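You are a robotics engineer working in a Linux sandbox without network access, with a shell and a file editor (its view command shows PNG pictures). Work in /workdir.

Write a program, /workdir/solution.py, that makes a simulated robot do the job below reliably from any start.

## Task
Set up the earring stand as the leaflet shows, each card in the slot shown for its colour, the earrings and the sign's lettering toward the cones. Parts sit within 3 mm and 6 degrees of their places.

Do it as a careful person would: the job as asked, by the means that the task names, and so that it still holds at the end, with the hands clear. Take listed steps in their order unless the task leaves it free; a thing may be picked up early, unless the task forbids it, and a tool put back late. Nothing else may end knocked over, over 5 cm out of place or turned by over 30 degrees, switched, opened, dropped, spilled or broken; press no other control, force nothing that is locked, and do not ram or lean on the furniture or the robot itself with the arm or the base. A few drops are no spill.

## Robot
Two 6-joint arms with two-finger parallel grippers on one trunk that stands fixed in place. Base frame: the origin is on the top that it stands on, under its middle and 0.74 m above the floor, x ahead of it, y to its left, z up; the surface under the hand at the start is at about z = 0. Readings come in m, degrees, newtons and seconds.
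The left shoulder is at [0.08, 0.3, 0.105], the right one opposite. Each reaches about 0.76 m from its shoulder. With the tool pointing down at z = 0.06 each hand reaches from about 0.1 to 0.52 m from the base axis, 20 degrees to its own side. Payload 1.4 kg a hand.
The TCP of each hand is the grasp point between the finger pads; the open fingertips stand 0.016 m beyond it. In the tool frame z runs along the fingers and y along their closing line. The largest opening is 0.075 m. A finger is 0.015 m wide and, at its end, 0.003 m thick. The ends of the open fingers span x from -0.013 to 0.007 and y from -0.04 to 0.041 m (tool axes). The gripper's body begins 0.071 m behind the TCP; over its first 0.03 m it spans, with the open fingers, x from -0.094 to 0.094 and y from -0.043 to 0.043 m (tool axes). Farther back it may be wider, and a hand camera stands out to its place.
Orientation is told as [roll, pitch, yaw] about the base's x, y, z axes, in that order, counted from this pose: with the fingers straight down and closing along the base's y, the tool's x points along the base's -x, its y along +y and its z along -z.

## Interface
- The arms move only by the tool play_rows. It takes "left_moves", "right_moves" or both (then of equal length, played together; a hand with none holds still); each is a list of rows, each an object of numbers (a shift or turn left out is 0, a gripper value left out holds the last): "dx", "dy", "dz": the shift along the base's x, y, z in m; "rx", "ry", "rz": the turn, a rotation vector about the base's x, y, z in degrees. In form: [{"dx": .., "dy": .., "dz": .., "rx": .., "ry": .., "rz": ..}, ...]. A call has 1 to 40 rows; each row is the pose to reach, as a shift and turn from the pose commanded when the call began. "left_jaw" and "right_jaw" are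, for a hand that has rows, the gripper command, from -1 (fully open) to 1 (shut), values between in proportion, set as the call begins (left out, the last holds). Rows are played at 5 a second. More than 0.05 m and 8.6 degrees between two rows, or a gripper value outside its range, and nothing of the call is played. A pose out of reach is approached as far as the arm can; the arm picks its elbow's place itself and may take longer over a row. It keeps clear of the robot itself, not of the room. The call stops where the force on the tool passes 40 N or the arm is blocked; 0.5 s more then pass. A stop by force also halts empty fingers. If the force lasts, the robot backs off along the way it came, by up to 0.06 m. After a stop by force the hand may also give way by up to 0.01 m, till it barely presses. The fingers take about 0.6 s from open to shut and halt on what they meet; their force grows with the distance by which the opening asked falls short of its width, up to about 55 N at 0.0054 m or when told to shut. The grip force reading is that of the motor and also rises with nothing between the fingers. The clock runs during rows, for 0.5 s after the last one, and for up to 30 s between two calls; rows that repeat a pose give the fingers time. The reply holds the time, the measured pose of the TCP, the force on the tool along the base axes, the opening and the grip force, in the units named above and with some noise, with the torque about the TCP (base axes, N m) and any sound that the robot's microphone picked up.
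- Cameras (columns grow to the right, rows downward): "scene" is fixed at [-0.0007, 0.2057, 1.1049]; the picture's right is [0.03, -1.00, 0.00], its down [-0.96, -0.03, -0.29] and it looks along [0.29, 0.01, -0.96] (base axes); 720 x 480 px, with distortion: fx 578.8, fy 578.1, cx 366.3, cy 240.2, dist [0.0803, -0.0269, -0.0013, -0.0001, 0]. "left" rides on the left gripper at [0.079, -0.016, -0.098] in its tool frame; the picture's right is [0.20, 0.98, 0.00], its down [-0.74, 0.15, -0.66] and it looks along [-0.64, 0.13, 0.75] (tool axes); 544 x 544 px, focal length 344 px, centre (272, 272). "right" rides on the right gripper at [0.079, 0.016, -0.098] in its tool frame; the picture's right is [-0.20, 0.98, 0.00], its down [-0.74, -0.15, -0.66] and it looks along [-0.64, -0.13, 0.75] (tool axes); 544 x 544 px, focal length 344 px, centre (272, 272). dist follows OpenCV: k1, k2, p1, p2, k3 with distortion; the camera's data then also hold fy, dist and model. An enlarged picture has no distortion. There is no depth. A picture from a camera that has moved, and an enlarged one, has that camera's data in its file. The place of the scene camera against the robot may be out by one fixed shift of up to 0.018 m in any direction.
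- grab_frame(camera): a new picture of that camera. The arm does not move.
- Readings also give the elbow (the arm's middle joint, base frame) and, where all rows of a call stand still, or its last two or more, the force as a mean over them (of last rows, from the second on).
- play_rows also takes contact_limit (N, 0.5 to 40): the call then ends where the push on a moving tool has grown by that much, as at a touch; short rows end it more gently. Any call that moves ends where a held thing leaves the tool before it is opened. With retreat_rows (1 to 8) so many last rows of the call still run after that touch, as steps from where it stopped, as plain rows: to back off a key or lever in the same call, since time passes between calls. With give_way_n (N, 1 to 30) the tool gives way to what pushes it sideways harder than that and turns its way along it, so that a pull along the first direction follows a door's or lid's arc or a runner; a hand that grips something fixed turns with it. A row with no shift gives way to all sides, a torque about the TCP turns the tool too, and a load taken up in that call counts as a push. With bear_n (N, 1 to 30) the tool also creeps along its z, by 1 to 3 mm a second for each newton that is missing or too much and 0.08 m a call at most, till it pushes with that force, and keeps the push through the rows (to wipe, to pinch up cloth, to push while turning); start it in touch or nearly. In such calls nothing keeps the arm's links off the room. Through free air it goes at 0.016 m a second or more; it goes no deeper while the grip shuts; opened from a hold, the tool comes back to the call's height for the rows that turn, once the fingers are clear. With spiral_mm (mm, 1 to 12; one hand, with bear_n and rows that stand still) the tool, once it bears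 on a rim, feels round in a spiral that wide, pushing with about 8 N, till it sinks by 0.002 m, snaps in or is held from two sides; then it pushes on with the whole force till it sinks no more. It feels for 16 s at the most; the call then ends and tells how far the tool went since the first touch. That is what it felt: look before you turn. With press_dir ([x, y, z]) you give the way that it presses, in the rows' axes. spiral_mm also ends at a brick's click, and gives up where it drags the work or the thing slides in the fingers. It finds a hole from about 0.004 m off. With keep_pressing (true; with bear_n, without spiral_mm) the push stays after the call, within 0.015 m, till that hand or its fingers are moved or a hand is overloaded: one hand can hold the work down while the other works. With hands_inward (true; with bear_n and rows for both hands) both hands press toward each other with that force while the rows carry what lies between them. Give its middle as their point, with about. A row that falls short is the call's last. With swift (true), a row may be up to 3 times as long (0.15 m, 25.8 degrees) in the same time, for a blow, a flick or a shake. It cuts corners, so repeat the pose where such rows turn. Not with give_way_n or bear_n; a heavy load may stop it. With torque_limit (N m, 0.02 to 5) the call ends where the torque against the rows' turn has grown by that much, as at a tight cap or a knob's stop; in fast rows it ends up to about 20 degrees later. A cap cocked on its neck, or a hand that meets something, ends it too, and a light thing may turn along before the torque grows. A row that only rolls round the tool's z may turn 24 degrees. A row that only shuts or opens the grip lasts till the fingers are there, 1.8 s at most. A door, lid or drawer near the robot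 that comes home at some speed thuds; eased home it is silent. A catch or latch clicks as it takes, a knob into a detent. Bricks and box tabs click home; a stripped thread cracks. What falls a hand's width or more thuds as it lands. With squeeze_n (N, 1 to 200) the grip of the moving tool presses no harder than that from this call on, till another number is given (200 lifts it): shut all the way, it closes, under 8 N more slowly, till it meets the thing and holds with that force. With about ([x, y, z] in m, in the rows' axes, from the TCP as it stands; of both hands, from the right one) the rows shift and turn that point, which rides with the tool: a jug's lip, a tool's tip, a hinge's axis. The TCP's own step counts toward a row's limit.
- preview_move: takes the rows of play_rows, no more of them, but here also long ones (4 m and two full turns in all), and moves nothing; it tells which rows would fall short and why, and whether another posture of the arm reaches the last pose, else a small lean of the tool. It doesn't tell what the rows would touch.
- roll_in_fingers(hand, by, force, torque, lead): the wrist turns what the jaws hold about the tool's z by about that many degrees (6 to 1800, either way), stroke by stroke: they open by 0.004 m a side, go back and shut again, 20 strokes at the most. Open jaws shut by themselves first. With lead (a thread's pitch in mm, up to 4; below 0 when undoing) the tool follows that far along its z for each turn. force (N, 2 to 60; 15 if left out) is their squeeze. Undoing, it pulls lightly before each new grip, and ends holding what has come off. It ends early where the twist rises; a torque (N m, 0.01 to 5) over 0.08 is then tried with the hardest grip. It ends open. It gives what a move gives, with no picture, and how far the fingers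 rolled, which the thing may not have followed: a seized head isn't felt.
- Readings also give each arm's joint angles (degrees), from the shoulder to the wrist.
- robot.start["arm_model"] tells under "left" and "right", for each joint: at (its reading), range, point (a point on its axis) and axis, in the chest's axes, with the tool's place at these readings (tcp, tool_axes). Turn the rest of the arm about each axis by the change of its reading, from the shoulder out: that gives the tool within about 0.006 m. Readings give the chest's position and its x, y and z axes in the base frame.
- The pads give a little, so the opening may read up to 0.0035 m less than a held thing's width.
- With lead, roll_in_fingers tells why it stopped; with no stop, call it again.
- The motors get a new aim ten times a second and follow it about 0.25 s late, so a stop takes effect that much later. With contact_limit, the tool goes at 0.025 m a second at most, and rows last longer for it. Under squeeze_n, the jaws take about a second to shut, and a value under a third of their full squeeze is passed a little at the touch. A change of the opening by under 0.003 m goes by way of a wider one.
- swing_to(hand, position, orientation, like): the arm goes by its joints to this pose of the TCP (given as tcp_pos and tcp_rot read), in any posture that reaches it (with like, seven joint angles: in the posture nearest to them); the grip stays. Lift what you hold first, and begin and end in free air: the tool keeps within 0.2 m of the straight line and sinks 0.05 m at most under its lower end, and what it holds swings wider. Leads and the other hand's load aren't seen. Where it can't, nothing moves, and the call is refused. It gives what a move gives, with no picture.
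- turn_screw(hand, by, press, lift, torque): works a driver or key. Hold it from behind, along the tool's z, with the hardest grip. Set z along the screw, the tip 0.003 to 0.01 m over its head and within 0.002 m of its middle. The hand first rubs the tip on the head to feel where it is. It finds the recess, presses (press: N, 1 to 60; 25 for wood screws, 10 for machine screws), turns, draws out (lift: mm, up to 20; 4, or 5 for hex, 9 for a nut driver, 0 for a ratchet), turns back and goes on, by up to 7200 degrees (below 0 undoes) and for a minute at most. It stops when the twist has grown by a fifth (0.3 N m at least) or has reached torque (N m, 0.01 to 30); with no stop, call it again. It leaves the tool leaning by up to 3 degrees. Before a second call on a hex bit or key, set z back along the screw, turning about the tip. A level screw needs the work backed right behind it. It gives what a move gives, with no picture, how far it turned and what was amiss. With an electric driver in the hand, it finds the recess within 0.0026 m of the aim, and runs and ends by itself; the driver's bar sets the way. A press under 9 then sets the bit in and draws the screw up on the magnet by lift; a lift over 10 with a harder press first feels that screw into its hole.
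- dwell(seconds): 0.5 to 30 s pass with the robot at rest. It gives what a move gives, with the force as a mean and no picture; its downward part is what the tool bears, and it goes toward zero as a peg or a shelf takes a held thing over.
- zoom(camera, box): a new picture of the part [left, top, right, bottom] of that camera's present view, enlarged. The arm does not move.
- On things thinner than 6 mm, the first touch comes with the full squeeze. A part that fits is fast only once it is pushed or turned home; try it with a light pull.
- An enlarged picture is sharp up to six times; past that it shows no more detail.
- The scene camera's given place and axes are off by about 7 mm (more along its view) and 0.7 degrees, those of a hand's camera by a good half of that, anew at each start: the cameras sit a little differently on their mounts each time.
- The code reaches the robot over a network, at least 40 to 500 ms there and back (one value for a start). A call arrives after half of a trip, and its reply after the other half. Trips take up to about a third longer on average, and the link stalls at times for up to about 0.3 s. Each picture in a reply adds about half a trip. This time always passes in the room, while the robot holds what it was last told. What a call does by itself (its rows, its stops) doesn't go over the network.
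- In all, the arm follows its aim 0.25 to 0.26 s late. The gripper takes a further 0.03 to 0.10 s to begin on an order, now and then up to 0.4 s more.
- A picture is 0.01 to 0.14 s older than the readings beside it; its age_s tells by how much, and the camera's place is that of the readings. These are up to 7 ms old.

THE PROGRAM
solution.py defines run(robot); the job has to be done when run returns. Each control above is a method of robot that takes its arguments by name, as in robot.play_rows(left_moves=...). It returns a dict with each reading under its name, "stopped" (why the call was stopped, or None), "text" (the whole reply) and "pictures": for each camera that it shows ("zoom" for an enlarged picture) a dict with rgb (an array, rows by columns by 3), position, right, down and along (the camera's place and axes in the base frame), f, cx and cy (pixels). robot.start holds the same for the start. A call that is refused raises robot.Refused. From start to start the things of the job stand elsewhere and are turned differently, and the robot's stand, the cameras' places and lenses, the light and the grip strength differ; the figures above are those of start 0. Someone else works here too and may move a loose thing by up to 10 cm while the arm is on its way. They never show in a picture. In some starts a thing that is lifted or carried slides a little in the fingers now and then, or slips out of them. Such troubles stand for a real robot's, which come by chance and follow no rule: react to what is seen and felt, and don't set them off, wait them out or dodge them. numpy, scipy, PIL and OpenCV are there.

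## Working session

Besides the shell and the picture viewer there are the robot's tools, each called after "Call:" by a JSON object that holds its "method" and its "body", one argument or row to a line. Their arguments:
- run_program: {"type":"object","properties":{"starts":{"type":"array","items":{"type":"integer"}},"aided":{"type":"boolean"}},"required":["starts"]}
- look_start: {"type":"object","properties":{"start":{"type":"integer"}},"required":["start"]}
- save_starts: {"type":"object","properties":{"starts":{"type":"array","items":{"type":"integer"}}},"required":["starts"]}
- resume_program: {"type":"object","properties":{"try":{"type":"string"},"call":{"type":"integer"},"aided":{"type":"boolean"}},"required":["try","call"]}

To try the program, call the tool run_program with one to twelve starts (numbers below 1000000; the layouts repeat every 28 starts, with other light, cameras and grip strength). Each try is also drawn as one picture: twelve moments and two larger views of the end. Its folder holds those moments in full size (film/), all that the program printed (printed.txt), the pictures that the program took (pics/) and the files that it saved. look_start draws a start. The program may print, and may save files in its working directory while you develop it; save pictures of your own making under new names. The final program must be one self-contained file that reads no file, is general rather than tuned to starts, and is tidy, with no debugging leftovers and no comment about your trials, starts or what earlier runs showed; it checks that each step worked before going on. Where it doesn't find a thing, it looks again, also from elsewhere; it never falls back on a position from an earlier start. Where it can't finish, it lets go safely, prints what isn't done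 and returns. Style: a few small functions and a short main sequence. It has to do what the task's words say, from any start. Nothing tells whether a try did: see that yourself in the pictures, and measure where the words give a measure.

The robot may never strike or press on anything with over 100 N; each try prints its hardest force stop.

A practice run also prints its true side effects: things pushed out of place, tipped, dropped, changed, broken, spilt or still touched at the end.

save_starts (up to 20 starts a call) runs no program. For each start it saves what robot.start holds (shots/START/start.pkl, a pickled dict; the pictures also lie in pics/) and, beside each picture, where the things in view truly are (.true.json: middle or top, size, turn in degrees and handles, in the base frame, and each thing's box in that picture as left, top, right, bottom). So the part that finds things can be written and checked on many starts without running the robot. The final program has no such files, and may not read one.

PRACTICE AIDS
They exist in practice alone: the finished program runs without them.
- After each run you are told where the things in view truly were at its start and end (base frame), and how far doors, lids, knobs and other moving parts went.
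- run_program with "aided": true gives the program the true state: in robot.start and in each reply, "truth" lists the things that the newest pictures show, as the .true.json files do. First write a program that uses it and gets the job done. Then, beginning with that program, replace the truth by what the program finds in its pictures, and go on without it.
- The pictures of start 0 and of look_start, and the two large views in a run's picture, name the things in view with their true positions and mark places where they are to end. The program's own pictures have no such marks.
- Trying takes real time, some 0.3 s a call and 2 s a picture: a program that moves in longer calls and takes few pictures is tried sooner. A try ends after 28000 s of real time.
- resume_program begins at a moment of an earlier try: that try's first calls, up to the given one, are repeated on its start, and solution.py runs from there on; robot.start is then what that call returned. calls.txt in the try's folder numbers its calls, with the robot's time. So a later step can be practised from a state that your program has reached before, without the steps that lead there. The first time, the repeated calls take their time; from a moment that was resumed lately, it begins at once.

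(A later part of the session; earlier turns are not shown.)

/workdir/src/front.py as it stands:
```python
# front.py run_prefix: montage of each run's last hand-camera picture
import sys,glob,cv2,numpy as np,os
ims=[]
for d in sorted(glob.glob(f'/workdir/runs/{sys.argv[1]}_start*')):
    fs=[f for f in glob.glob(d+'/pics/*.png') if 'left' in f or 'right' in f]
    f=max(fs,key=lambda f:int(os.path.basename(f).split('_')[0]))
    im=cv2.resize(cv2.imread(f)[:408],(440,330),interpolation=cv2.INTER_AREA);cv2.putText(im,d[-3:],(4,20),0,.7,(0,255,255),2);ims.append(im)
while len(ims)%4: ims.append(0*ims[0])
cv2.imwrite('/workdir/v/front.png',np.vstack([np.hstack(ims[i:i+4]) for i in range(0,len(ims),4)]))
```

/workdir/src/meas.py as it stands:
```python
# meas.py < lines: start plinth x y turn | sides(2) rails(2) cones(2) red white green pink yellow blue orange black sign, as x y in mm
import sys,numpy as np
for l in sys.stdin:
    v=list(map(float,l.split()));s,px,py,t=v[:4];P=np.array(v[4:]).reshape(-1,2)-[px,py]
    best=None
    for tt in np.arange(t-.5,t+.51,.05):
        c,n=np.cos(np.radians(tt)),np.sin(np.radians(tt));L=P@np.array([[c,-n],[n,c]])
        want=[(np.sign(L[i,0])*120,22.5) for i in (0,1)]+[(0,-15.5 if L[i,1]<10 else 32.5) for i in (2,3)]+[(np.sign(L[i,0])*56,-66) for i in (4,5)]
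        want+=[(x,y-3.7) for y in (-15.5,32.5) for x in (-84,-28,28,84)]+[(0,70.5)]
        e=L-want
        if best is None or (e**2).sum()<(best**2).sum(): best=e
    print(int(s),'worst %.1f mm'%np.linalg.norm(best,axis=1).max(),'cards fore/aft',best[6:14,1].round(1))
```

View /workdir/v/front.png

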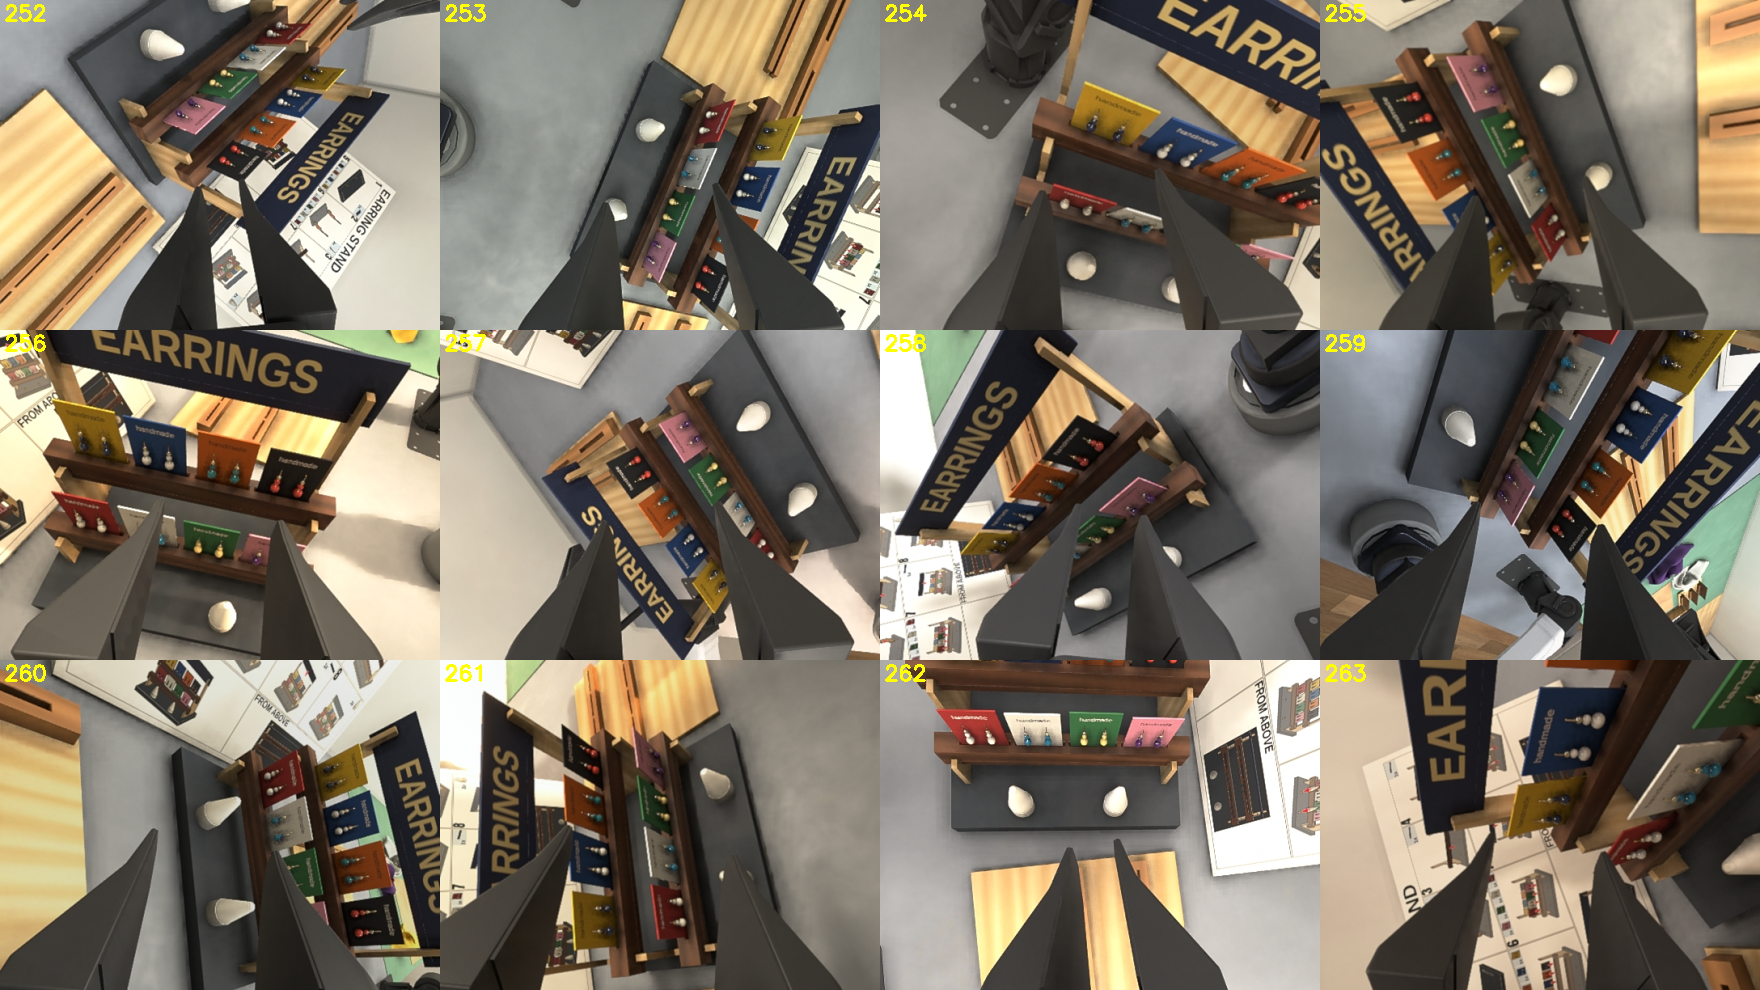

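Call:
{"method": "run_program", "body": {
  "starts": [264,265,266,267,268,269,270,271,272,273,274,275]
}}

```text
start 264: the program ran to its end; ended at 1160 s after 626 calls; force stops 0; side effects: none; picture: runs/029_start264/film.png
truly, at the start (base frame, m): slate plinth middle [0.302, 0.131, 0.018], turned -93.0 degrees; stepped side middle [0.438, 0.518, 0.112], turned 1.0 degrees; slotted rail middle [0.301, 0.44, 0.022], turned -89.0 degrees; ring cone middle [0.14, 0.124, 0.027], turned -93.0 degrees; stepped side middle [0.441, 0.374, 0.112], turned 1.0 degrees; slotted rail middle [0.183, 0.488, 0.02], turned -63.0 degrees; ring cone middle [0.484, -0.063, 0.027], turned 59.0 degrees; red display card middle [0.408, -0.188, 0.044], turned -90.0 degrees; white display card middle [0.328, -0.244, 0.044], turned -90.0 degrees; green display card middle [0.408, -0.076, 0.044], turned -90.0 degrees; pink display card middle [0.328, -0.132, 0.044], turned -90.0 degrees; yellow display card middle [0.328, -0.188, 0.044], turned -90.0 degrees; blue display card middle [0.408, -0.244, 0.044], turned -90.0 degrees; orange display card middle [0.328, -0.076, 0.044], turned -90.0 degrees; black display card middle [0.408, -0.132, 0.044], turned -90.0 degrees; earring sign middle [0.369, 0.441, 0.033], turned -89.0 degrees
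truly, at the end (base frame, m): slate plinth middle [0.302, 0.131, 0.018], turned -93.0 degrees; stepped side middle [0.318, 0.01, 0.107], turned -93.0 degrees; slotted rail middle [0.334, 0.129, 0.11], turned 87.0 degrees; ring cone middle [0.239, 0.191, 0.049], turned -136.0 degrees; stepped side middle [0.331, 0.25, 0.107], turned -93.0 degrees; slotted rail middle [0.286, 0.132, 0.06], turned 87.0 degrees; ring cone middle [0.233, 0.079, 0.049], turned -51.0 degrees; red display card middle [0.286, 0.217, 0.093], turned -93.0 degrees; white display card middle [0.284, 0.161, 0.093], turned -93.0 degrees; green display card middle [0.283, 0.104, 0.093], turned -93.0 degrees; pink display card middle [0.276, 0.049, 0.093], turned -93.0 degrees; yellow display card middle [0.334, 0.213, 0.143], turned -93.0 degrees; blue display card middle [0.331, 0.157, 0.143], turned -93.0 degrees; orange display card middle [0.327, 0.101, 0.143], turned -93.0 degrees; black display card middle [0.324, 0.045, 0.143], turned -93.0 degrees; earring sign middle [0.372, 0.127, 0.203], turned -93.0 degrees
Trying again: the left arm was stopped: stopped in row 11 (left hand): the held thing left the tool; the commanded pose is now the measured one
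The stand is set up.

start 265: the program ran to its end; ended at 1165 s after 561 calls; force stops 0; side effects: none; picture: runs/029_start265/film.png
truly, at the start (base frame, m): slate plinth middle [0.304, 0.24, 0.018], turned -90.0 degrees; stepped side middle [0.451, 0.635, 0.112], turned 1.0 degrees; slotted rail middle [0.607, 0.607, 0.013], turned 82.0 degrees; ring cone middle [0.137, 0.17, 0.027], turned 31.0 degrees; stepped side middle [0.454, 0.491, 0.112], turned 1.0 degrees; slotted rail middle [0.154, 0.462, 0.019], turned -160.0 degrees; ring cone middle [0.438, 0.101, 0.027], turned 31.0 degrees; red display card middle [0.408, -0.088, 0.044], turned -90.0 degrees; white display card middle [0.328, -0.144, 0.044], turned -90.0 degrees; green display card middle [0.408, 0.024, 0.044], turned -90.0 degrees; pink display card middle [0.328, -0.032, 0.044], turned -90.0 degrees; yellow display card middle [0.328, -0.088, 0.044], turned -90.0 degrees; blue display card middle [0.408, -0.144, 0.044], turned -90.0 degrees; orange display card middle [0.328, 0.024, 0.044], turned -90.0 degrees; black display card middle [0.408, -0.032, 0.044], turned -90.0 degrees; earring sign middle [0.383, 0.559, 0.033], turned -89.0 degrees
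truly, at the end (base frame, m): slate plinth middle [0.304, 0.24, 0.018], turned -90.0 degrees; stepped side middle [0.327, 0.12, 0.107], turned -90.0 degrees; slotted rail middle [0.337, 0.24, 0.11], turned 90.0 degrees; ring cone middle [0.238, 0.184, 0.049], turned -109.0 degrees; stepped side middle [0.327, 0.36, 0.107], turned -90.0 degrees; slotted rail middle [0.289, 0.241, 0.06], turned -90.0 degrees; ring cone middle [0.238, 0.296, 0.049], turned -89.0 degrees; red display card middle [0.283, 0.324, 0.093], turned -90.0 degrees; white display card middle [0.283, 0.268, 0.093], turned -90.0 degrees; green display card middle [0.283, 0.213, 0.093], turned -90.0 degrees; pink display card middle [0.284, 0.157, 0.093], turned -90.0 degrees; yellow display card middle [0.332, 0.324, 0.143], turned -90.0 degrees; blue display card middle [0.332, 0.268, 0.143], turned -90.0 degrees; orange display card middle [0.332, 0.212, 0.143], turned -90.0 degrees; black display card middle [0.332, 0.156, 0.143], turned -90.0 degrees; earring sign middle [0.375, 0.24, 0.203], turned -90.0 degrees
Trying again: the rail isn't where it was
Trying again: the cone isn't where it was
The stand is set up.

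start 266: the program ran to its end; ended at 1574 s after 863 calls; force stops 0; side effects: none; picture: runs/029_start266/film.png
truly, at the start (base frame, m): slate plinth middle [0.319, 0.054, 0.018], turned -90.0 degrees; stepped side middle [0.447, 0.43, 0.112], turned 0.0 degrees; slotted rail middle [0.238, 0.4, 0.022], turned -84.0 degrees; ring cone middle [0.16, -0.152, 0.027], turned 93.0 degrees; stepped side middle [0.447, 0.286, 0.112], turned 0.0 degrees; slotted rail middle [0.148, 0.296, 0.013], turned 86.0 degrees; ring cone middle [0.516, -0.186, 0.01], turned -111.0 degrees; red display card middle [0.408, -0.288, 0.044], turned -90.0 degrees; white display card middle [0.328, -0.344, 0.044], turned -90.0 degrees; green display card middle [0.408, -0.176, 0.044], turned -90.0 degrees; pink display card middle [0.328, -0.232, 0.044], turned -90.0 degrees; yellow display card middle [0.328, -0.288, 0.044], turned -90.0 degrees; blue display card middle [0.408, -0.344, 0.044], turned -90.0 degrees; orange display card middle [0.328, -0.176, 0.044], turned -90.0 degrees; black display card middle [0.408, -0.232, 0.044], turned -90.0 degrees; earring sign middle [0.377, 0.355, 0.033], turned -90.0 degrees
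truly, at the end (base frame, m): slate plinth middle [0.319, 0.054, 0.018], turned -90.0 degrees; stepped side middle [0.342, -0.066, 0.107], turned -90.0 degrees; slotted rail middle [0.303, 0.054, 0.06], turned 90.0 degrees; ring cone middle [0.253, -0.003, 0.049], turned 122.0 degrees; stepped side middle [0.34, 0.174, 0.107], turned -90.0 degrees; slotted rail middle [0.351, 0.054, 0.11], turned 90.0 degrees; ring cone middle [0.252, 0.11, 0.049], turned -161.0 degrees; red display card middle [0.296, 0.137, 0.093], turned -90.0 degrees; white display card middle [0.296, 0.081, 0.093], turned -90.0 degrees; green display card middle [0.297, 0.026, 0.093], turned -90.0 degrees; pink display card middle [0.298, -0.03, 0.093], turned -90.0 degrees; yellow display card middle [0.344, 0.138, 0.143], turned -90.0 degrees; blue display card middle [0.35, 0.082, 0.143], turned -90.0 degrees; orange display card middle [0.346, 0.026, 0.143], turned -89.0 degrees; black display card middle [0.35, -0.029, 0.143], turned -90.0 degrees; earring sign middle [0.389, 0.054, 0.203], turned -90.0 degrees
Trying again: the side didn't go in
Trying again: the side doesn't sit in its place
Trying again: the black card isn't where it was
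The stand is set up.

start 267: the program ran to its end; ended at 1280 s after 601 calls; force stops 0; side effects: none; picture: runs/029_start267/film.png
truly, at the start (base frame, m): slate plinth middle [0.306, 0.082, 0.018], turned 10.0 degrees; stepped side middle [0.464, 0.457, 0.112], turned -6.0 degrees; slotted rail middle [0.315, 0.506, 0.022], turned -98.0 degrees; ring cone middle [0.547, -0.156, 0.011], turned 110.0 degrees; stepped side middle [0.451, 0.314, 0.112], turned -6.0 degrees; slotted rail middle [0.252, 0.402, 0.022], turned -96.0 degrees; ring cone middle [0.114, -0.139, 0.027], turned 113.0 degrees; red display card middle [0.408, -0.238, 0.044], turned -90.0 degrees; white display card middle [0.328, -0.294, 0.044], turned -90.0 degrees; green display card middle [0.408, -0.126, 0.044], turned -90.0 degrees; pink display card middle [0.328, -0.182, 0.044], turned -90.0 degrees; yellow display card middle [0.328, -0.238, 0.044], turned -90.0 degrees; blue display card middle [0.408, -0.294, 0.044], turned -90.0 degrees; orange display card middle [0.328, -0.126, 0.044], turned -90.0 degrees; black display card middle [0.408, -0.182, 0.044], turned -90.0 degrees; earring sign middle [0.387, 0.389, 0.033], turned -96.0 degrees
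truly, at the end (base frame, m): slate plinth middle [0.306, 0.082, 0.018], turned 10.0 degrees; stepped side middle [0.42, 0.124, 0.107], turned 10.0 degrees; slotted rail middle [0.3, 0.114, 0.11], turned -170.0 degrees; ring cone middle [0.372, 0.026, 0.049], turned 15.0 degrees; stepped side middle [0.184, 0.084, 0.107], turned 10.0 degrees; slotted rail middle [0.308, 0.066, 0.06], turned -170.0 degrees; ring cone middle [0.261, 0.007, 0.049], turned 57.0 degrees; red display card middle [0.227, 0.047, 0.093], turned 10.0 degrees; white display card middle [0.281, 0.057, 0.093], turned 10.0 degrees; green display card middle [0.336, 0.066, 0.093], turned 10.0 degrees; pink display card middle [0.391, 0.075, 0.093], turned 10.0 degrees; yellow display card middle [0.218, 0.095, 0.143], turned 10.0 degrees; blue display card middle [0.273, 0.104, 0.143], turned 10.0 degrees; orange display card middle [0.328, 0.113, 0.143], turned 10.0 degrees; black display card middle [0.384, 0.123, 0.143], turned 10.0 degrees; earring sign middle [0.294, 0.151, 0.203], turned 10.0 degrees
Trying again: the pink card isn't where it was
The stand is set up.

start 268: the program ran to its end; ended at 1206 s after 582 calls; force stops 0; side effects: none; picture: runs/029_start268/film.png
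truly, at the start (base frame, m): slate plinth middle [0.251, -0.079, 0.018], turned 20.0 degrees; stepped side middle [0.44, 0.339, 0.112], turned 1.0 degrees; slotted rail middle [0.303, 0.262, 0.022], turned -89.0 degrees; ring cone middle [0.154, -0.435, 0.027], turned -100.0 degrees; stepped side middle [0.442, 0.195, 0.112], turned 1.0 degrees; slotted rail middle [0.216, 0.298, 0.022], turned -73.0 degrees; ring cone middle [0.543, -0.421, 0.027], turned -124.0 degrees; red display card middle [0.408, -0.388, 0.044], turned -90.0 degrees; white display card middle [0.328, -0.444, 0.044], turned -90.0 degrees; green display card middle [0.408, -0.276, 0.044], turned -90.0 degrees; pink display card middle [0.328, -0.332, 0.044], turned -90.0 degrees; yellow display card middle [0.328, -0.388, 0.044], turned -90.0 degrees; blue display card middle [0.408, -0.444, 0.044], turned -90.0 degrees; orange display card middle [0.328, -0.276, 0.044], turned -90.0 degrees; black display card middle [0.408, -0.332, 0.044], turned -90.0 degrees; earring sign middle [0.371, 0.263, 0.033], turned -89.0 degrees
truly, at the end (base frame, m): slate plinth middle [0.251, -0.079, 0.018], turned 20.0 degrees; stepped side middle [0.357, -0.017, 0.107], turned 20.0 degrees; slotted rail middle [0.241, -0.048, 0.11], turned 20.0 degrees; ring cone middle [0.327, -0.122, 0.049], turned 4.0 degrees; stepped side middle [0.131, -0.098, 0.107], turned 20.0 degrees; slotted rail middle [0.256, -0.094, 0.06], turned 20.0 degrees; ring cone middle [0.221, -0.16, 0.049], turned -21.0 degrees; red display card middle [0.179, -0.127, 0.093], turned 20.0 degrees; white display card middle [0.232, -0.108, 0.093], turned 20.0 degrees; green display card middle [0.284, -0.089, 0.093], turned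 20.0 degrees; pink display card middle [0.337, -0.071, 0.093], turned 19.0 degrees; yellow display card middle [0.164, -0.081, 0.143], turned 20.0 degrees; blue display card middle [0.217, -0.062, 0.143], turned 20.0 degrees; orange display card middle [0.269, -0.043, 0.143], turned 20.0 degrees; black display card middle [0.322, -0.025, 0.143], turned 20.0 degrees; earring sign middle [0.228, -0.012, 0.203], turned 20.0 degrees
The stand is set up.

start 269: the program ran to its end; ended at 1752 s after 903 calls; force stops 0; side effects: none; picture: runs/029_start269/film.png
truly, at the start (base frame, m): slate plinth middle [0.284, 0.203, 0.018], turned 173.0 degrees; stepped side middle [0.447, 0.63, 0.112], turned 0.0 degrees; slotted rail middle [0.309, 0.555, 0.022], turned -90.0 degrees; ring cone middle [0.598, -0.172, 0.027], turned -12.0 degrees; stepped side middle [0.447, 0.486, 0.112], turned 0.0 degrees; slotted rail middle [0.142, 0.546, 0.019], turned -161.0 degrees; ring cone middle [0.144, -0.053, 0.027], turned 158.0 degrees; red display card middle [0.408, -0.088, 0.044], turned -90.0 degrees; white display card middle [0.328, -0.144, 0.044], turned -90.0 degrees; green display card middle [0.408, 0.024, 0.044], turned -90.0 degrees; pink display card middle [0.328, -0.032, 0.044], turned -90.0 degrees; yellow display card middle [0.328, -0.088, 0.044], turned -90.0 degrees; blue display card middle [0.408, -0.144, 0.044], turned -90.0 degrees; orange display card middle [0.328, 0.024, 0.044], turned -90.0 degrees; black display card middle [0.408, -0.032, 0.044], turned -90.0 degrees; earring sign middle [0.377, 0.555, 0.033], turned -90.0 degrees
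truly, at the end (base frame, m): slate plinth middle [0.284, 0.203, 0.018], turned 173.0 degrees; stepped side middle [0.162, 0.196, 0.107], turned 173.0 degrees; slotted rail middle [0.28, 0.171, 0.11], turned 173.0 degrees; ring cone middle [0.348, 0.262, 0.049], turned 89.0 degrees; stepped side middle [0.4, 0.165, 0.107], turned 173.0 degrees; slotted rail middle [0.286, 0.219, 0.06], turned 173.0 degrees; ring cone middle [0.237, 0.276, 0.049], turned 167.0 degrees; red display card middle [0.37, 0.213, 0.093], turned 173.0 degrees; white display card middle [0.315, 0.22, 0.093], turned 173.0 degrees; green display card middle [0.259, 0.227, 0.093], turned 173.0 degrees; pink display card middle [0.204, 0.235, 0.093], turned 173.0 degrees; yellow display card middle [0.365, 0.165, 0.143], turned 172.0 degrees; blue display card middle [0.309, 0.172, 0.143], turned 173.0 degrees; orange display card middle [0.253, 0.179, 0.143], turned 173.0 degrees; black display card middle [0.198, 0.186, 0.143], turned 173.0 degrees; earring sign middle [0.275, 0.133, 0.203], turned 173.0 degrees
Trying again: the right arm was stopped: stopped in row 9 (right hand): the held thing left the tool; the commanded pose is now the measured one
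Trying again: the left arm was stopped: stopped in row 14 (left hand): the held thing left the tool; the commanded pose is now the measured one
Trying again: the hand didn't get to the yellow card
Trying again: the blue card isn't where it was
Trying again: the orange card isn't where it was
Trying again: the black card isn't where it was
The stand is set up.

start 270: the program ran to its end; ended at 931 s after 528 calls; force stops 0; side effects: none; picture: runs/029_start270/film.png
truly, at the start (base frame, m): slate plinth middle [0.328, 0.137, 0.018], turned -97.0 degrees; stepped side middle [0.445, 0.542, 0.112], turned -5.0 degrees; slotted rail middle [0.301, 0.479, 0.022], turned -95.0 degrees; ring cone middle [0.09, -0.169, 0.027], turned -112.0 degrees; stepped side middle [0.433, 0.399, 0.112], turned -5.0 degrees; slotted rail middle [0.237, 0.541, 0.022], turned 83.0 degrees; ring cone middle [0.272, -0.16, 0.036], turned -75.0 degrees; red display card middle [0.408, -0.188, 0.044], turned -90.0 degrees; white display card middle [0.328, -0.244, 0.044], turned -90.0 degrees; green display card middle [0.408, -0.076, 0.044], turned -90.0 degrees; pink display card middle [0.328, -0.132, 0.044], turned -90.0 degrees; yellow display card middle [0.328, -0.188, 0.044], turned -90.0 degrees; blue display card middle [0.408, -0.244, 0.044], turned -90.0 degrees; orange display card middle [0.328, -0.076, 0.044], turned -90.0 degrees; black display card middle [0.408, -0.132, 0.044], turned -90.0 degrees; earring sign middle [0.369, 0.473, 0.033], turned -95.0 degrees
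truly, at the end (base frame, m): slate plinth middle [0.328, 0.137, 0.018], turned -97.0 degrees; stepped side middle [0.337, 0.015, 0.107], turned -97.0 degrees; slotted rail middle [0.313, 0.138, 0.06], turned 84.0 degrees; ring cone middle [0.256, 0.089, 0.049], turned -12.0 degrees; stepped side middle [0.365, 0.254, 0.107], turned -97.0 degrees; slotted rail middle [0.361, 0.133, 0.11], turned -96.0 degrees; ring cone middle [0.269, 0.2, 0.049], turned -47.0 degrees; red display card middle [0.318, 0.223, 0.093], turned -96.0 degrees; white display card middle [0.312, 0.167, 0.093], turned -97.0 degrees; green display card middle [0.305, 0.112, 0.093], turned -96.0 degrees; pink display card middle [0.299, 0.055, 0.093], turned -97.0 degrees; yellow display card middle [0.365, 0.218, 0.143], turned -96.0 degrees; blue display card middle [0.359, 0.161, 0.143], turned -97.0 degrees; orange display card middle [0.352, 0.106, 0.143], turned -96.0 degrees; black display card middle [0.346, 0.051, 0.143], turned -96.0 degrees; earring sign middle [0.399, 0.128, 0.203], turned -96.0 degrees
The stand is set up.

start 271: the program ran to its end; ended at 1678 s after 824 calls; force stops 0; side effects: none; picture: runs/029_start271/film.png
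truly, at the start (base frame, m): slate plinth middle [0.304, 0.24, 0.018], turned -90.0 degrees; stepped side middle [0.447, 0.63, 0.112], turned 0.0 degrees; slotted rail middle [0.309, 0.555, 0.022], turned -90.0 degrees; ring cone middle [0.462, -0.139, 0.036], turned 97.0 degrees; stepped side middle [0.447, 0.486, 0.112], turned 0.0 degrees; slotted rail middle [0.151, 0.471, 0.019], turned 32.0 degrees; ring cone middle [0.168, 0.123, 0.027], turned -53.0 degrees; red display card middle [0.408, -0.088, 0.044], turned -90.0 degrees; white display card middle [0.328, -0.144, 0.044], turned -90.0 degrees; green display card middle [0.408, 0.024, 0.044], turned -90.0 degrees; pink display card middle [0.328, -0.032, 0.044], turned -90.0 degrees; yellow display card middle [0.328, -0.088, 0.044], turned -90.0 degrees; blue display card middle [0.408, -0.144, 0.044], turned -90.0 degrees; orange display card middle [0.328, 0.024, 0.044], turned -90.0 degrees; black display card middle [0.408, -0.032, 0.044], turned -90.0 degrees; earring sign middle [0.377, 0.555, 0.033], turned -90.0 degrees
truly, at the end (base frame, m): slate plinth middle [0.304, 0.24, 0.018], turned -90.0 degrees; stepped side middle [0.326, 0.12, 0.107], turned -90.0 degrees; slotted rail middle [0.336, 0.24, 0.11], turned 90.0 degrees; ring cone middle [0.238, 0.185, 0.049], turned 14.0 degrees; stepped side middle [0.327, 0.36, 0.107], turned -90.0 degrees; slotted rail middle [0.288, 0.24, 0.06], turned 90.0 degrees; ring cone middle [0.238, 0.296, 0.049], turned 159.0 degrees; red display card middle [0.283, 0.324, 0.093], turned -90.0 degrees; white display card middle [0.283, 0.269, 0.093], turned -90.0 degrees; green display card middle [0.282, 0.213, 0.093], turned -90.0 degrees; pink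 display card middle [0.283, 0.156, 0.093], turned -90.0 degrees; yellow display card middle [0.331, 0.324, 0.143], turned -90.0 degrees; blue display card middle [0.331, 0.269, 0.143], turned -90.0 degrees; orange display card middle [0.331, 0.213, 0.143], turned -90.0 degrees; black display card middle [0.332, 0.157, 0.143], turned -90.0 degrees; earring sign middle [0.375, 0.24, 0.203], turned -90.0 degrees
Trying again: the left arm was stopped: stopped in row 18 (left hand): the held thing left the tool; the commanded pose is now the measured one
Trying again: the green card isn't where it was
Trying again: the left arm was stopped: stopped in row 9 (left hand): the held thing left the tool; the commanded pose is now the measured one
The stand is set up.

start 272: the program ran to its end; ended at 1170 s after 597 calls; force stops 0; side effects: none; picture: runs/029_start272/film.png
truly, at the start (base frame, m): slate plinth middle [0.339, 0.293, 0.018], turned -179.0 degrees; stepped side middle [0.447, 0.63, 0.112], turned 0.0 degrees; slotted rail middle [0.284, 0.54, 0.022], turned -88.0 degrees; ring cone middle [0.127, -0.117, 0.027], turned 152.0 degrees; stepped side middle [0.447, 0.486, 0.112], turned 0.0 degrees; slotted rail middle [0.134, 0.487, 0.013], turned 96.0 degrees; ring cone middle [0.429, 0.164, 0.027], turned 61.0 degrees; red display card middle [0.408, -0.088, 0.044], turned -90.0 degrees; white display card middle [0.328, -0.144, 0.044], turned -90.0 degrees; green display card middle [0.408, 0.024, 0.044], turned -90.0 degrees; pink display card middle [0.328, -0.032, 0.044], turned -90.0 degrees; yellow display card middle [0.328, -0.088, 0.044], turned -90.0 degrees; blue display card middle [0.408, -0.144, 0.044], turned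 -90.0 degrees; orange display card middle [0.328, 0.024, 0.044], turned -90.0 degrees; black display card middle [0.408, -0.032, 0.044], turned -90.0 degrees; earring sign middle [0.377, 0.555, 0.033], turned -90.0 degrees
truly, at the end (base frame, m): slate plinth middle [0.339, 0.293, 0.018], turned -179.0 degrees; stepped side middle [0.22, 0.268, 0.107], turned -179.0 degrees; slotted rail middle [0.339, 0.308, 0.06], turned -179.0 degrees; ring cone middle [0.281, 0.358, 0.049], turned -89.0 degrees; stepped side middle [0.46, 0.273, 0.107], turned -179.0 degrees; slotted rail middle [0.34, 0.261, 0.11], turned 1.0 degrees; ring cone middle [0.394, 0.361, 0.049], turned -66.0 degrees; red display card middle [0.423, 0.315, 0.093], turned -179.0 degrees; white display card middle [0.367, 0.314, 0.093], turned -179.0 degrees; green display card middle [0.311, 0.312, 0.093], turned -179.0 degrees; pink display card middle [0.255, 0.311, 0.093], turned -179.0 degrees; yellow display card middle [0.425, 0.268, 0.143], turned -179.0 degrees; blue display card middle [0.368, 0.267, 0.143], turned -179.0 degrees; orange display card middle [0.311, 0.265, 0.143], turned -179.0 degrees; black display card middle [0.256, 0.264, 0.143], turned -179.0 degrees; earring sign middle [0.34, 0.222, 0.203], turned -179.0 degrees
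The stand is set up.

start 273: the program ran to its end; ended at 1021 s after 593 calls; force stops 0; side effects: none; picture: runs/029_start273/film.png
truly, at the start (base frame, m): slate plinth middle [0.247, 0.05, 0.018], turned 21.0 degrees; stepped side middle [0.447, 0.43, 0.112], turned 0.0 degrees; slotted rail middle [0.309, 0.355, 0.022], turned -90.0 degrees; ring cone middle [0.29, -0.205, 0.036], turned 134.0 degrees; stepped side middle [0.447, 0.286, 0.112], turned 0.0 degrees; slotted rail middle [0.211, 0.426, 0.022], turned -75.0 degrees; ring cone middle [0.273, -0.276, 0.036], turned -77.0 degrees; red display card middle [0.408, -0.288, 0.044], turned -90.0 degrees; white display card middle [0.328, -0.344, 0.044], turned -90.0 degrees; green display card middle [0.408, -0.176, 0.044], turned -90.0 degrees; pink display card middle [0.328, -0.232, 0.044], turned -90.0 degrees; yellow display card middle [0.328, -0.288, 0.044], turned -90.0 degrees; blue display card middle [0.408, -0.344, 0.044], turned -90.0 degrees; orange display card middle [0.328, -0.176, 0.044], turned -90.0 degrees; black display card middle [0.408, -0.232, 0.044], turned -90.0 degrees; earring sign middle [0.377, 0.355, 0.033], turned -90.0 degrees
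truly, at the end (base frame, m): slate plinth middle [0.247, 0.05, 0.018], turned 21.0 degrees; stepped side middle [0.126, 0.029, 0.107], turned 21.0 degrees; slotted rail middle [0.252, 0.036, 0.06], turned -159.0 degrees; ring cone middle [0.323, 0.008, 0.049], turned -65.0 degrees; stepped side middle [0.35, 0.114, 0.107], turned 21.0 degrees; slotted rail middle [0.235, 0.081, 0.11], turned -159.0 degrees; ring cone middle [0.218, -0.032, 0.049], turned 0.0 degrees; red display card middle [0.174, 0.004, 0.093], turned 21.0 degrees; white display card middle [0.227, 0.024, 0.093], turned 21.0 degrees; green display card middle [0.28, 0.041, 0.093], turned 21.0 degrees; pink display card middle [0.331, 0.061, 0.093], turned 21.0 degrees; yellow display card middle [0.158, 0.046, 0.143], turned 21.0 degrees; blue display card middle [0.211, 0.067, 0.143], turned 21.0 degrees; orange display card middle [0.262, 0.086, 0.143], turned 21.0 degrees; black display card middle [0.314, 0.106, 0.143], turned 21.0 degrees; earring sign middle [0.221, 0.116, 0.203], turned 21.0 degrees
The stand is set up.

start 274: the program ran to its end; ended at 1111 s after 568 calls; force stops 0; side effects: none; picture: runs/029_start274/film.png
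truly, at the start (base frame, m): slate plinth middle [0.236, -0.057, 0.018], turned 84.0 degrees; stepped side middle [0.45, 0.333, 0.112], turned -3.0 degrees; slotted rail middle [0.318, 0.371, 0.022], turned -108.0 degrees; ring cone middle [0.408, -0.048, 0.027], turned 56.0 degrees; stepped side middle [0.442, 0.189, 0.112], turned -3.0 degrees; slotted rail middle [0.186, 0.303, 0.019], turned 75.0 degrees; ring cone middle [0.142, -0.451, 0.027], turned 37.0 degrees; red display card middle [0.408, -0.388, 0.044], turned -90.0 degrees; white display card middle [0.328, -0.444, 0.044], turned -90.0 degrees; green display card middle [0.408, -0.276, 0.044], turned -90.0 degrees; pink display card middle [0.328, -0.332, 0.044], turned -90.0 degrees; yellow display card middle [0.328, -0.388, 0.044], turned -90.0 degrees; blue display card middle [0.408, -0.444, 0.044], turned -90.0 degrees; orange display card middle [0.328, -0.276, 0.044], turned -90.0 degrees; black display card middle [0.408, -0.332, 0.044], turned -90.0 degrees; earring sign middle [0.376, 0.261, 0.033], turned -93.0 degrees
truly, at the end (base frame, m): slate plinth middle [0.236, -0.057, 0.018], turned 84.0 degrees; stepped side middle [0.2, -0.173, 0.107], turned 84.0 degrees; slotted rail middle [0.251, -0.058, 0.06], turned 84.0 degrees; ring cone middle [0.307, -0.008, 0.049], turned 61.0 degrees; stepped side middle [0.226, 0.065, 0.107], turned 84.0 degrees; slotted rail middle [0.203, -0.053, 0.11], turned 84.0 degrees; ring cone middle [0.295, -0.119, 0.049], turned 149.0 degrees; red display card middle [0.246, -0.142, 0.093], turned 84.0 degrees; white display card middle [0.252, -0.086, 0.093], turned 84.0 degrees; green display card middle [0.258, -0.03, 0.093], turned 84.0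 degrees; pink display card middle [0.264, 0.024, 0.093], turned 84.0 degrees; yellow display card middle [0.199, -0.137, 0.143], turned 84.0 degrees; blue display card middle [0.205, -0.082, 0.143], turned 84.0 degrees; orange display card middle [0.211, -0.026, 0.143], turned 84.0 degrees; black display card middle [0.217, 0.03, 0.143], turned 84.0 degrees; earring sign middle [0.165, -0.049, 0.203], turned 84.0 degrees
Trying again: the rail isn't where it was
Trying again: no free way was found
The stand is set up.

start 275: the program ran to its end; ended at 2407 s after 1173 calls; force stops 0; side effects: none; picture: runs/029_start275/film.png
truly, at the start (base frame, m): slate plinth middle [0.337, 0.138, 0.018], turned 146.0 degrees; stepped side middle [0.448, 0.541, 0.112], turned 1.0 degrees; slotted rail middle [0.326, 0.481, 0.022], turned -98.0 degrees; ring cone middle [0.58, -0.17, 0.027], turned -167.0 degrees; stepped side middle [0.45, 0.397, 0.112], turned 1.0 degrees; slotted rail middle [0.229, 0.495, 0.022], turned -99.0 degrees; ring cone middle [0.46, -0.328, 0.027], turned 150.0 degrees; red display card middle [0.408, -0.188, 0.044], turned -90.0 degrees; white display card middle [0.328, -0.244, 0.044], turned -90.0 degrees; green display card middle [0.408, -0.076, 0.044], turned -90.0 degrees; pink display card middle [0.328, -0.132, 0.044], turned -90.0 degrees; yellow display card middle [0.328, -0.188, 0.044], turned -90.0 degrees; blue display card middle [0.408, -0.244, 0.044], turned -90.0 degrees; black display card middle [0.408, -0.132, 0.044], turned -90.0 degrees; earring sign middle [0.379, 0.465, 0.033], turned -89.0 degrees; card board middle [0.339, -0.16, 0.012], turned -90.0 degrees
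truly, at the end (base frame, m): slate plinth middle [0.337, 0.138, 0.018], turned 146.0 degrees; stepped side middle [0.424, 0.052, 0.107], turned 146.0 degrees; slotted rail middle [0.319, 0.111, 0.11], turned 146.0 degrees; ring cone middle [0.42, 0.161, 0.049], turned 141.0 degrees; stepped side middle [0.225, 0.186, 0.107], turned 146.0 degrees; slotted rail middle [0.346, 0.151, 0.06], turned 146.0 degrees; ring cone middle [0.328, 0.224, 0.049], turned 94.0 degrees; red display card middle [0.418, 0.108, 0.093], turned 146.0 degrees; white display card middle [0.371, 0.139, 0.093], turned 146.0 degrees; green display card middle [0.326, 0.17, 0.093], turned 146.0 degrees; pink display card middle [0.28, 0.202, 0.093], turned 146.0 degrees; black display card middle [0.252, 0.163, 0.143], turned 146.0 degrees; earring sign middle [0.297, 0.079, 0.203], turned 146.0 degrees; purple display cloth middle [0.386, -0.601, 0.016]; card board middle [0.339, -0.16, 0.012], turned -90.0 degrees
Trying again: matmul: Input operand 1 does not have enough dimensions (has 0, gufunc core with signature (n?,k),(k,m?)->(n?,m?) requires 1)
Trying again: the pink card doesn't sit in its place
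Trying again: no way to its place was found for the pink card
Trying again: no way to its place was found for the pink card
Trying again: the orange card doesn't sit in its place
Trying again: the cone isn't where it was
The stand is set up.
```

```bash
cd /workdir; python src/front.py 029; sed -i "s/best\[6:14,1\].round(1))/best[6:14,1].round(1),'sides',best[:2,1].round(1),'rails',best[2:4,1].round(1),'cones',best[4:6,1].round(1),'sign',best[14,1].round(1))/" src/meas.py
python src/meas.py <<'E'
264 302 131 -93 318 10 331 250 334 129 286 132 239 191 233 79 286 217 284 161 283 104 276 49 334 213 331 157 327 101 324 45 372 127
265 304 240 -90 327 120 327 360 337 240 289 241 238 184 238 296 283 324 283 268 283 213 284 157 332 324 332 268 332 212 332 156 375 240
266 319 54 -90 342 -66 340 174 303 54 351 54 253 -3 252 110 296 137 296 81 297 26 298 -30 344 138 350 82 346 26 350 -29 389 54
267 306 82 10 420 124 184 84 300 114 308 66 372 26 261 7 227 47 281 57 336 66 391 75 218 95 273 104 328 113 384 123 294 151
268 251 -79 20 357 -17 131 -98 241 -48 256 -94 327 -122 221 -160 179 -127 232 -108 284 -89 337 -71 164 -81 217 -62 269 -43 322 -25 228 -12
269 284 203 173 162 196 400 165 280 171 286 219 348 262 237 276 370 213 315 220 259 227 204 235 365 165 309 172 253 179 198 186 275 133
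270 328 137 -97 337 15 365 254 313 138 361 133 256 89 269 200 318 223 312 167 305 112 299 55 365 218 359 161 352 106 346 51 399 128
271 304 240 -90 326 120 327 360 336 240 288 240 238 185 238 296 283 324 283 269 282 213 283 156 331 324 331 269 331 213 332 157 375 240
272 339 293 -179 220 268 460 273 339 308 340 261 281 358 394 361 423 315 367 314 311 312 255 311 425 268 368 267 311 265 256 264 340 222
273 247 50 21 126 29 350 114 252 36 235 81 323 8 218 -32 174 4 227 24 280 41 331 61 158 46 211 67 262 86 314 106 221 116
274 236 -57 84 200 -173 226 65 251 -58 203 -53 307 -8 295 -119 246 -142 252 -86 258 -30 264 24 199 -137 205 -82 211 -26 217 30 165 -49
E
```

```text
264 worst 2.2 mm cards fore/aft [-1.7 -0.5  1.8 -2.  -1.6 -1.3 -2.1 -1.9] sides [ 0.4 -0.4] rails [-0.4 -0.5] cones [-0.3  0.1] sign -0.4
265 worst 2.1 mm cards fore/aft [-1.8 -1.8 -1.8 -0.8 -0.8 -0.8 -0.8 -0.8] sides [0.5 0.5] rails [0.5 0.5] cones [ 0. -0.] sign 0.5
266 worst 3.7 mm cards fore/aft [-3.1 -3.6 -3.  -2.5 -3.1  2.4 -2.   1.5] sides [-0.5 -0.5] rails [-0.5 -0.5] cones [-0.5 -0.5] sign -0.5
267 worst 2.3 mm cards fore/aft [-2.1 -1.3 -1.6 -1.9 -1.3 -1.6 -1.9 -1.4] sides [-0.1 -0.2] rails [ 0.1 -0.6] cones [-0.2 -0.4] sign -0.5
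268 worst 2.2 mm cards fore/aft [-1.9 -1.8 -1.3 -2.  -1.6 -1.4 -0.9 -1.7] sides [ 0.5 -0.2] rails [ 0.1 -0.3] cones [ 0.  -0.3] sign 0.3
269 worst 2.4 mm cards fore/aft [-1.6 -1.6 -1.4 -2.4 -1.4 -1.2 -1.1 -1. ] sides [-0.1  0.5] rails [-0.3 -0.6] cones [-0.7 -0.4] sign 0.1
270 worst 1.5 mm cards fore/aft [-0.6 -0.1 -0.8 -0.2 -1.4 -0.8 -1.4 -1. ] sides [0.5 0.8] rails [0.5 0.7] cones [-0.   0.1] sign 1.1
271 worst 2.9 mm cards fore/aft [-1.9 -1.8 -2.8 -1.7 -1.9 -1.8 -1.8 -0.7] sides [-0.4  0.4] rails [-0.5 -0.5] cones [ 0. -0.] sign 0.5
272 worst 2.3 mm cards fore/aft [-0.9 -1.2 -0.4 -0.7 -1.9 -2.1 -1.4 -1.7] sides [-0.2  0.2] rails [ 0.5 -0.5] cones [-0.3 -0.7] sign 0.5
273 worst 2.0 mm cards fore/aft [ 2.   1.9 -0.9 -0.2 -1.1 -0.2 -0.4 -0.1] sides [0.6 1. ] rails [0.6 0.7] cones [-0.2 -0.5] sign 0.4
274 worst 1.2 mm cards fore/aft [ 0.2  0.2  0.2  0.  -0.6 -0.7 -0.6 -0.6] sides [0.9 0.5] rails [0.5 0.7] cones [0.7 0.7] sign 0.9
```

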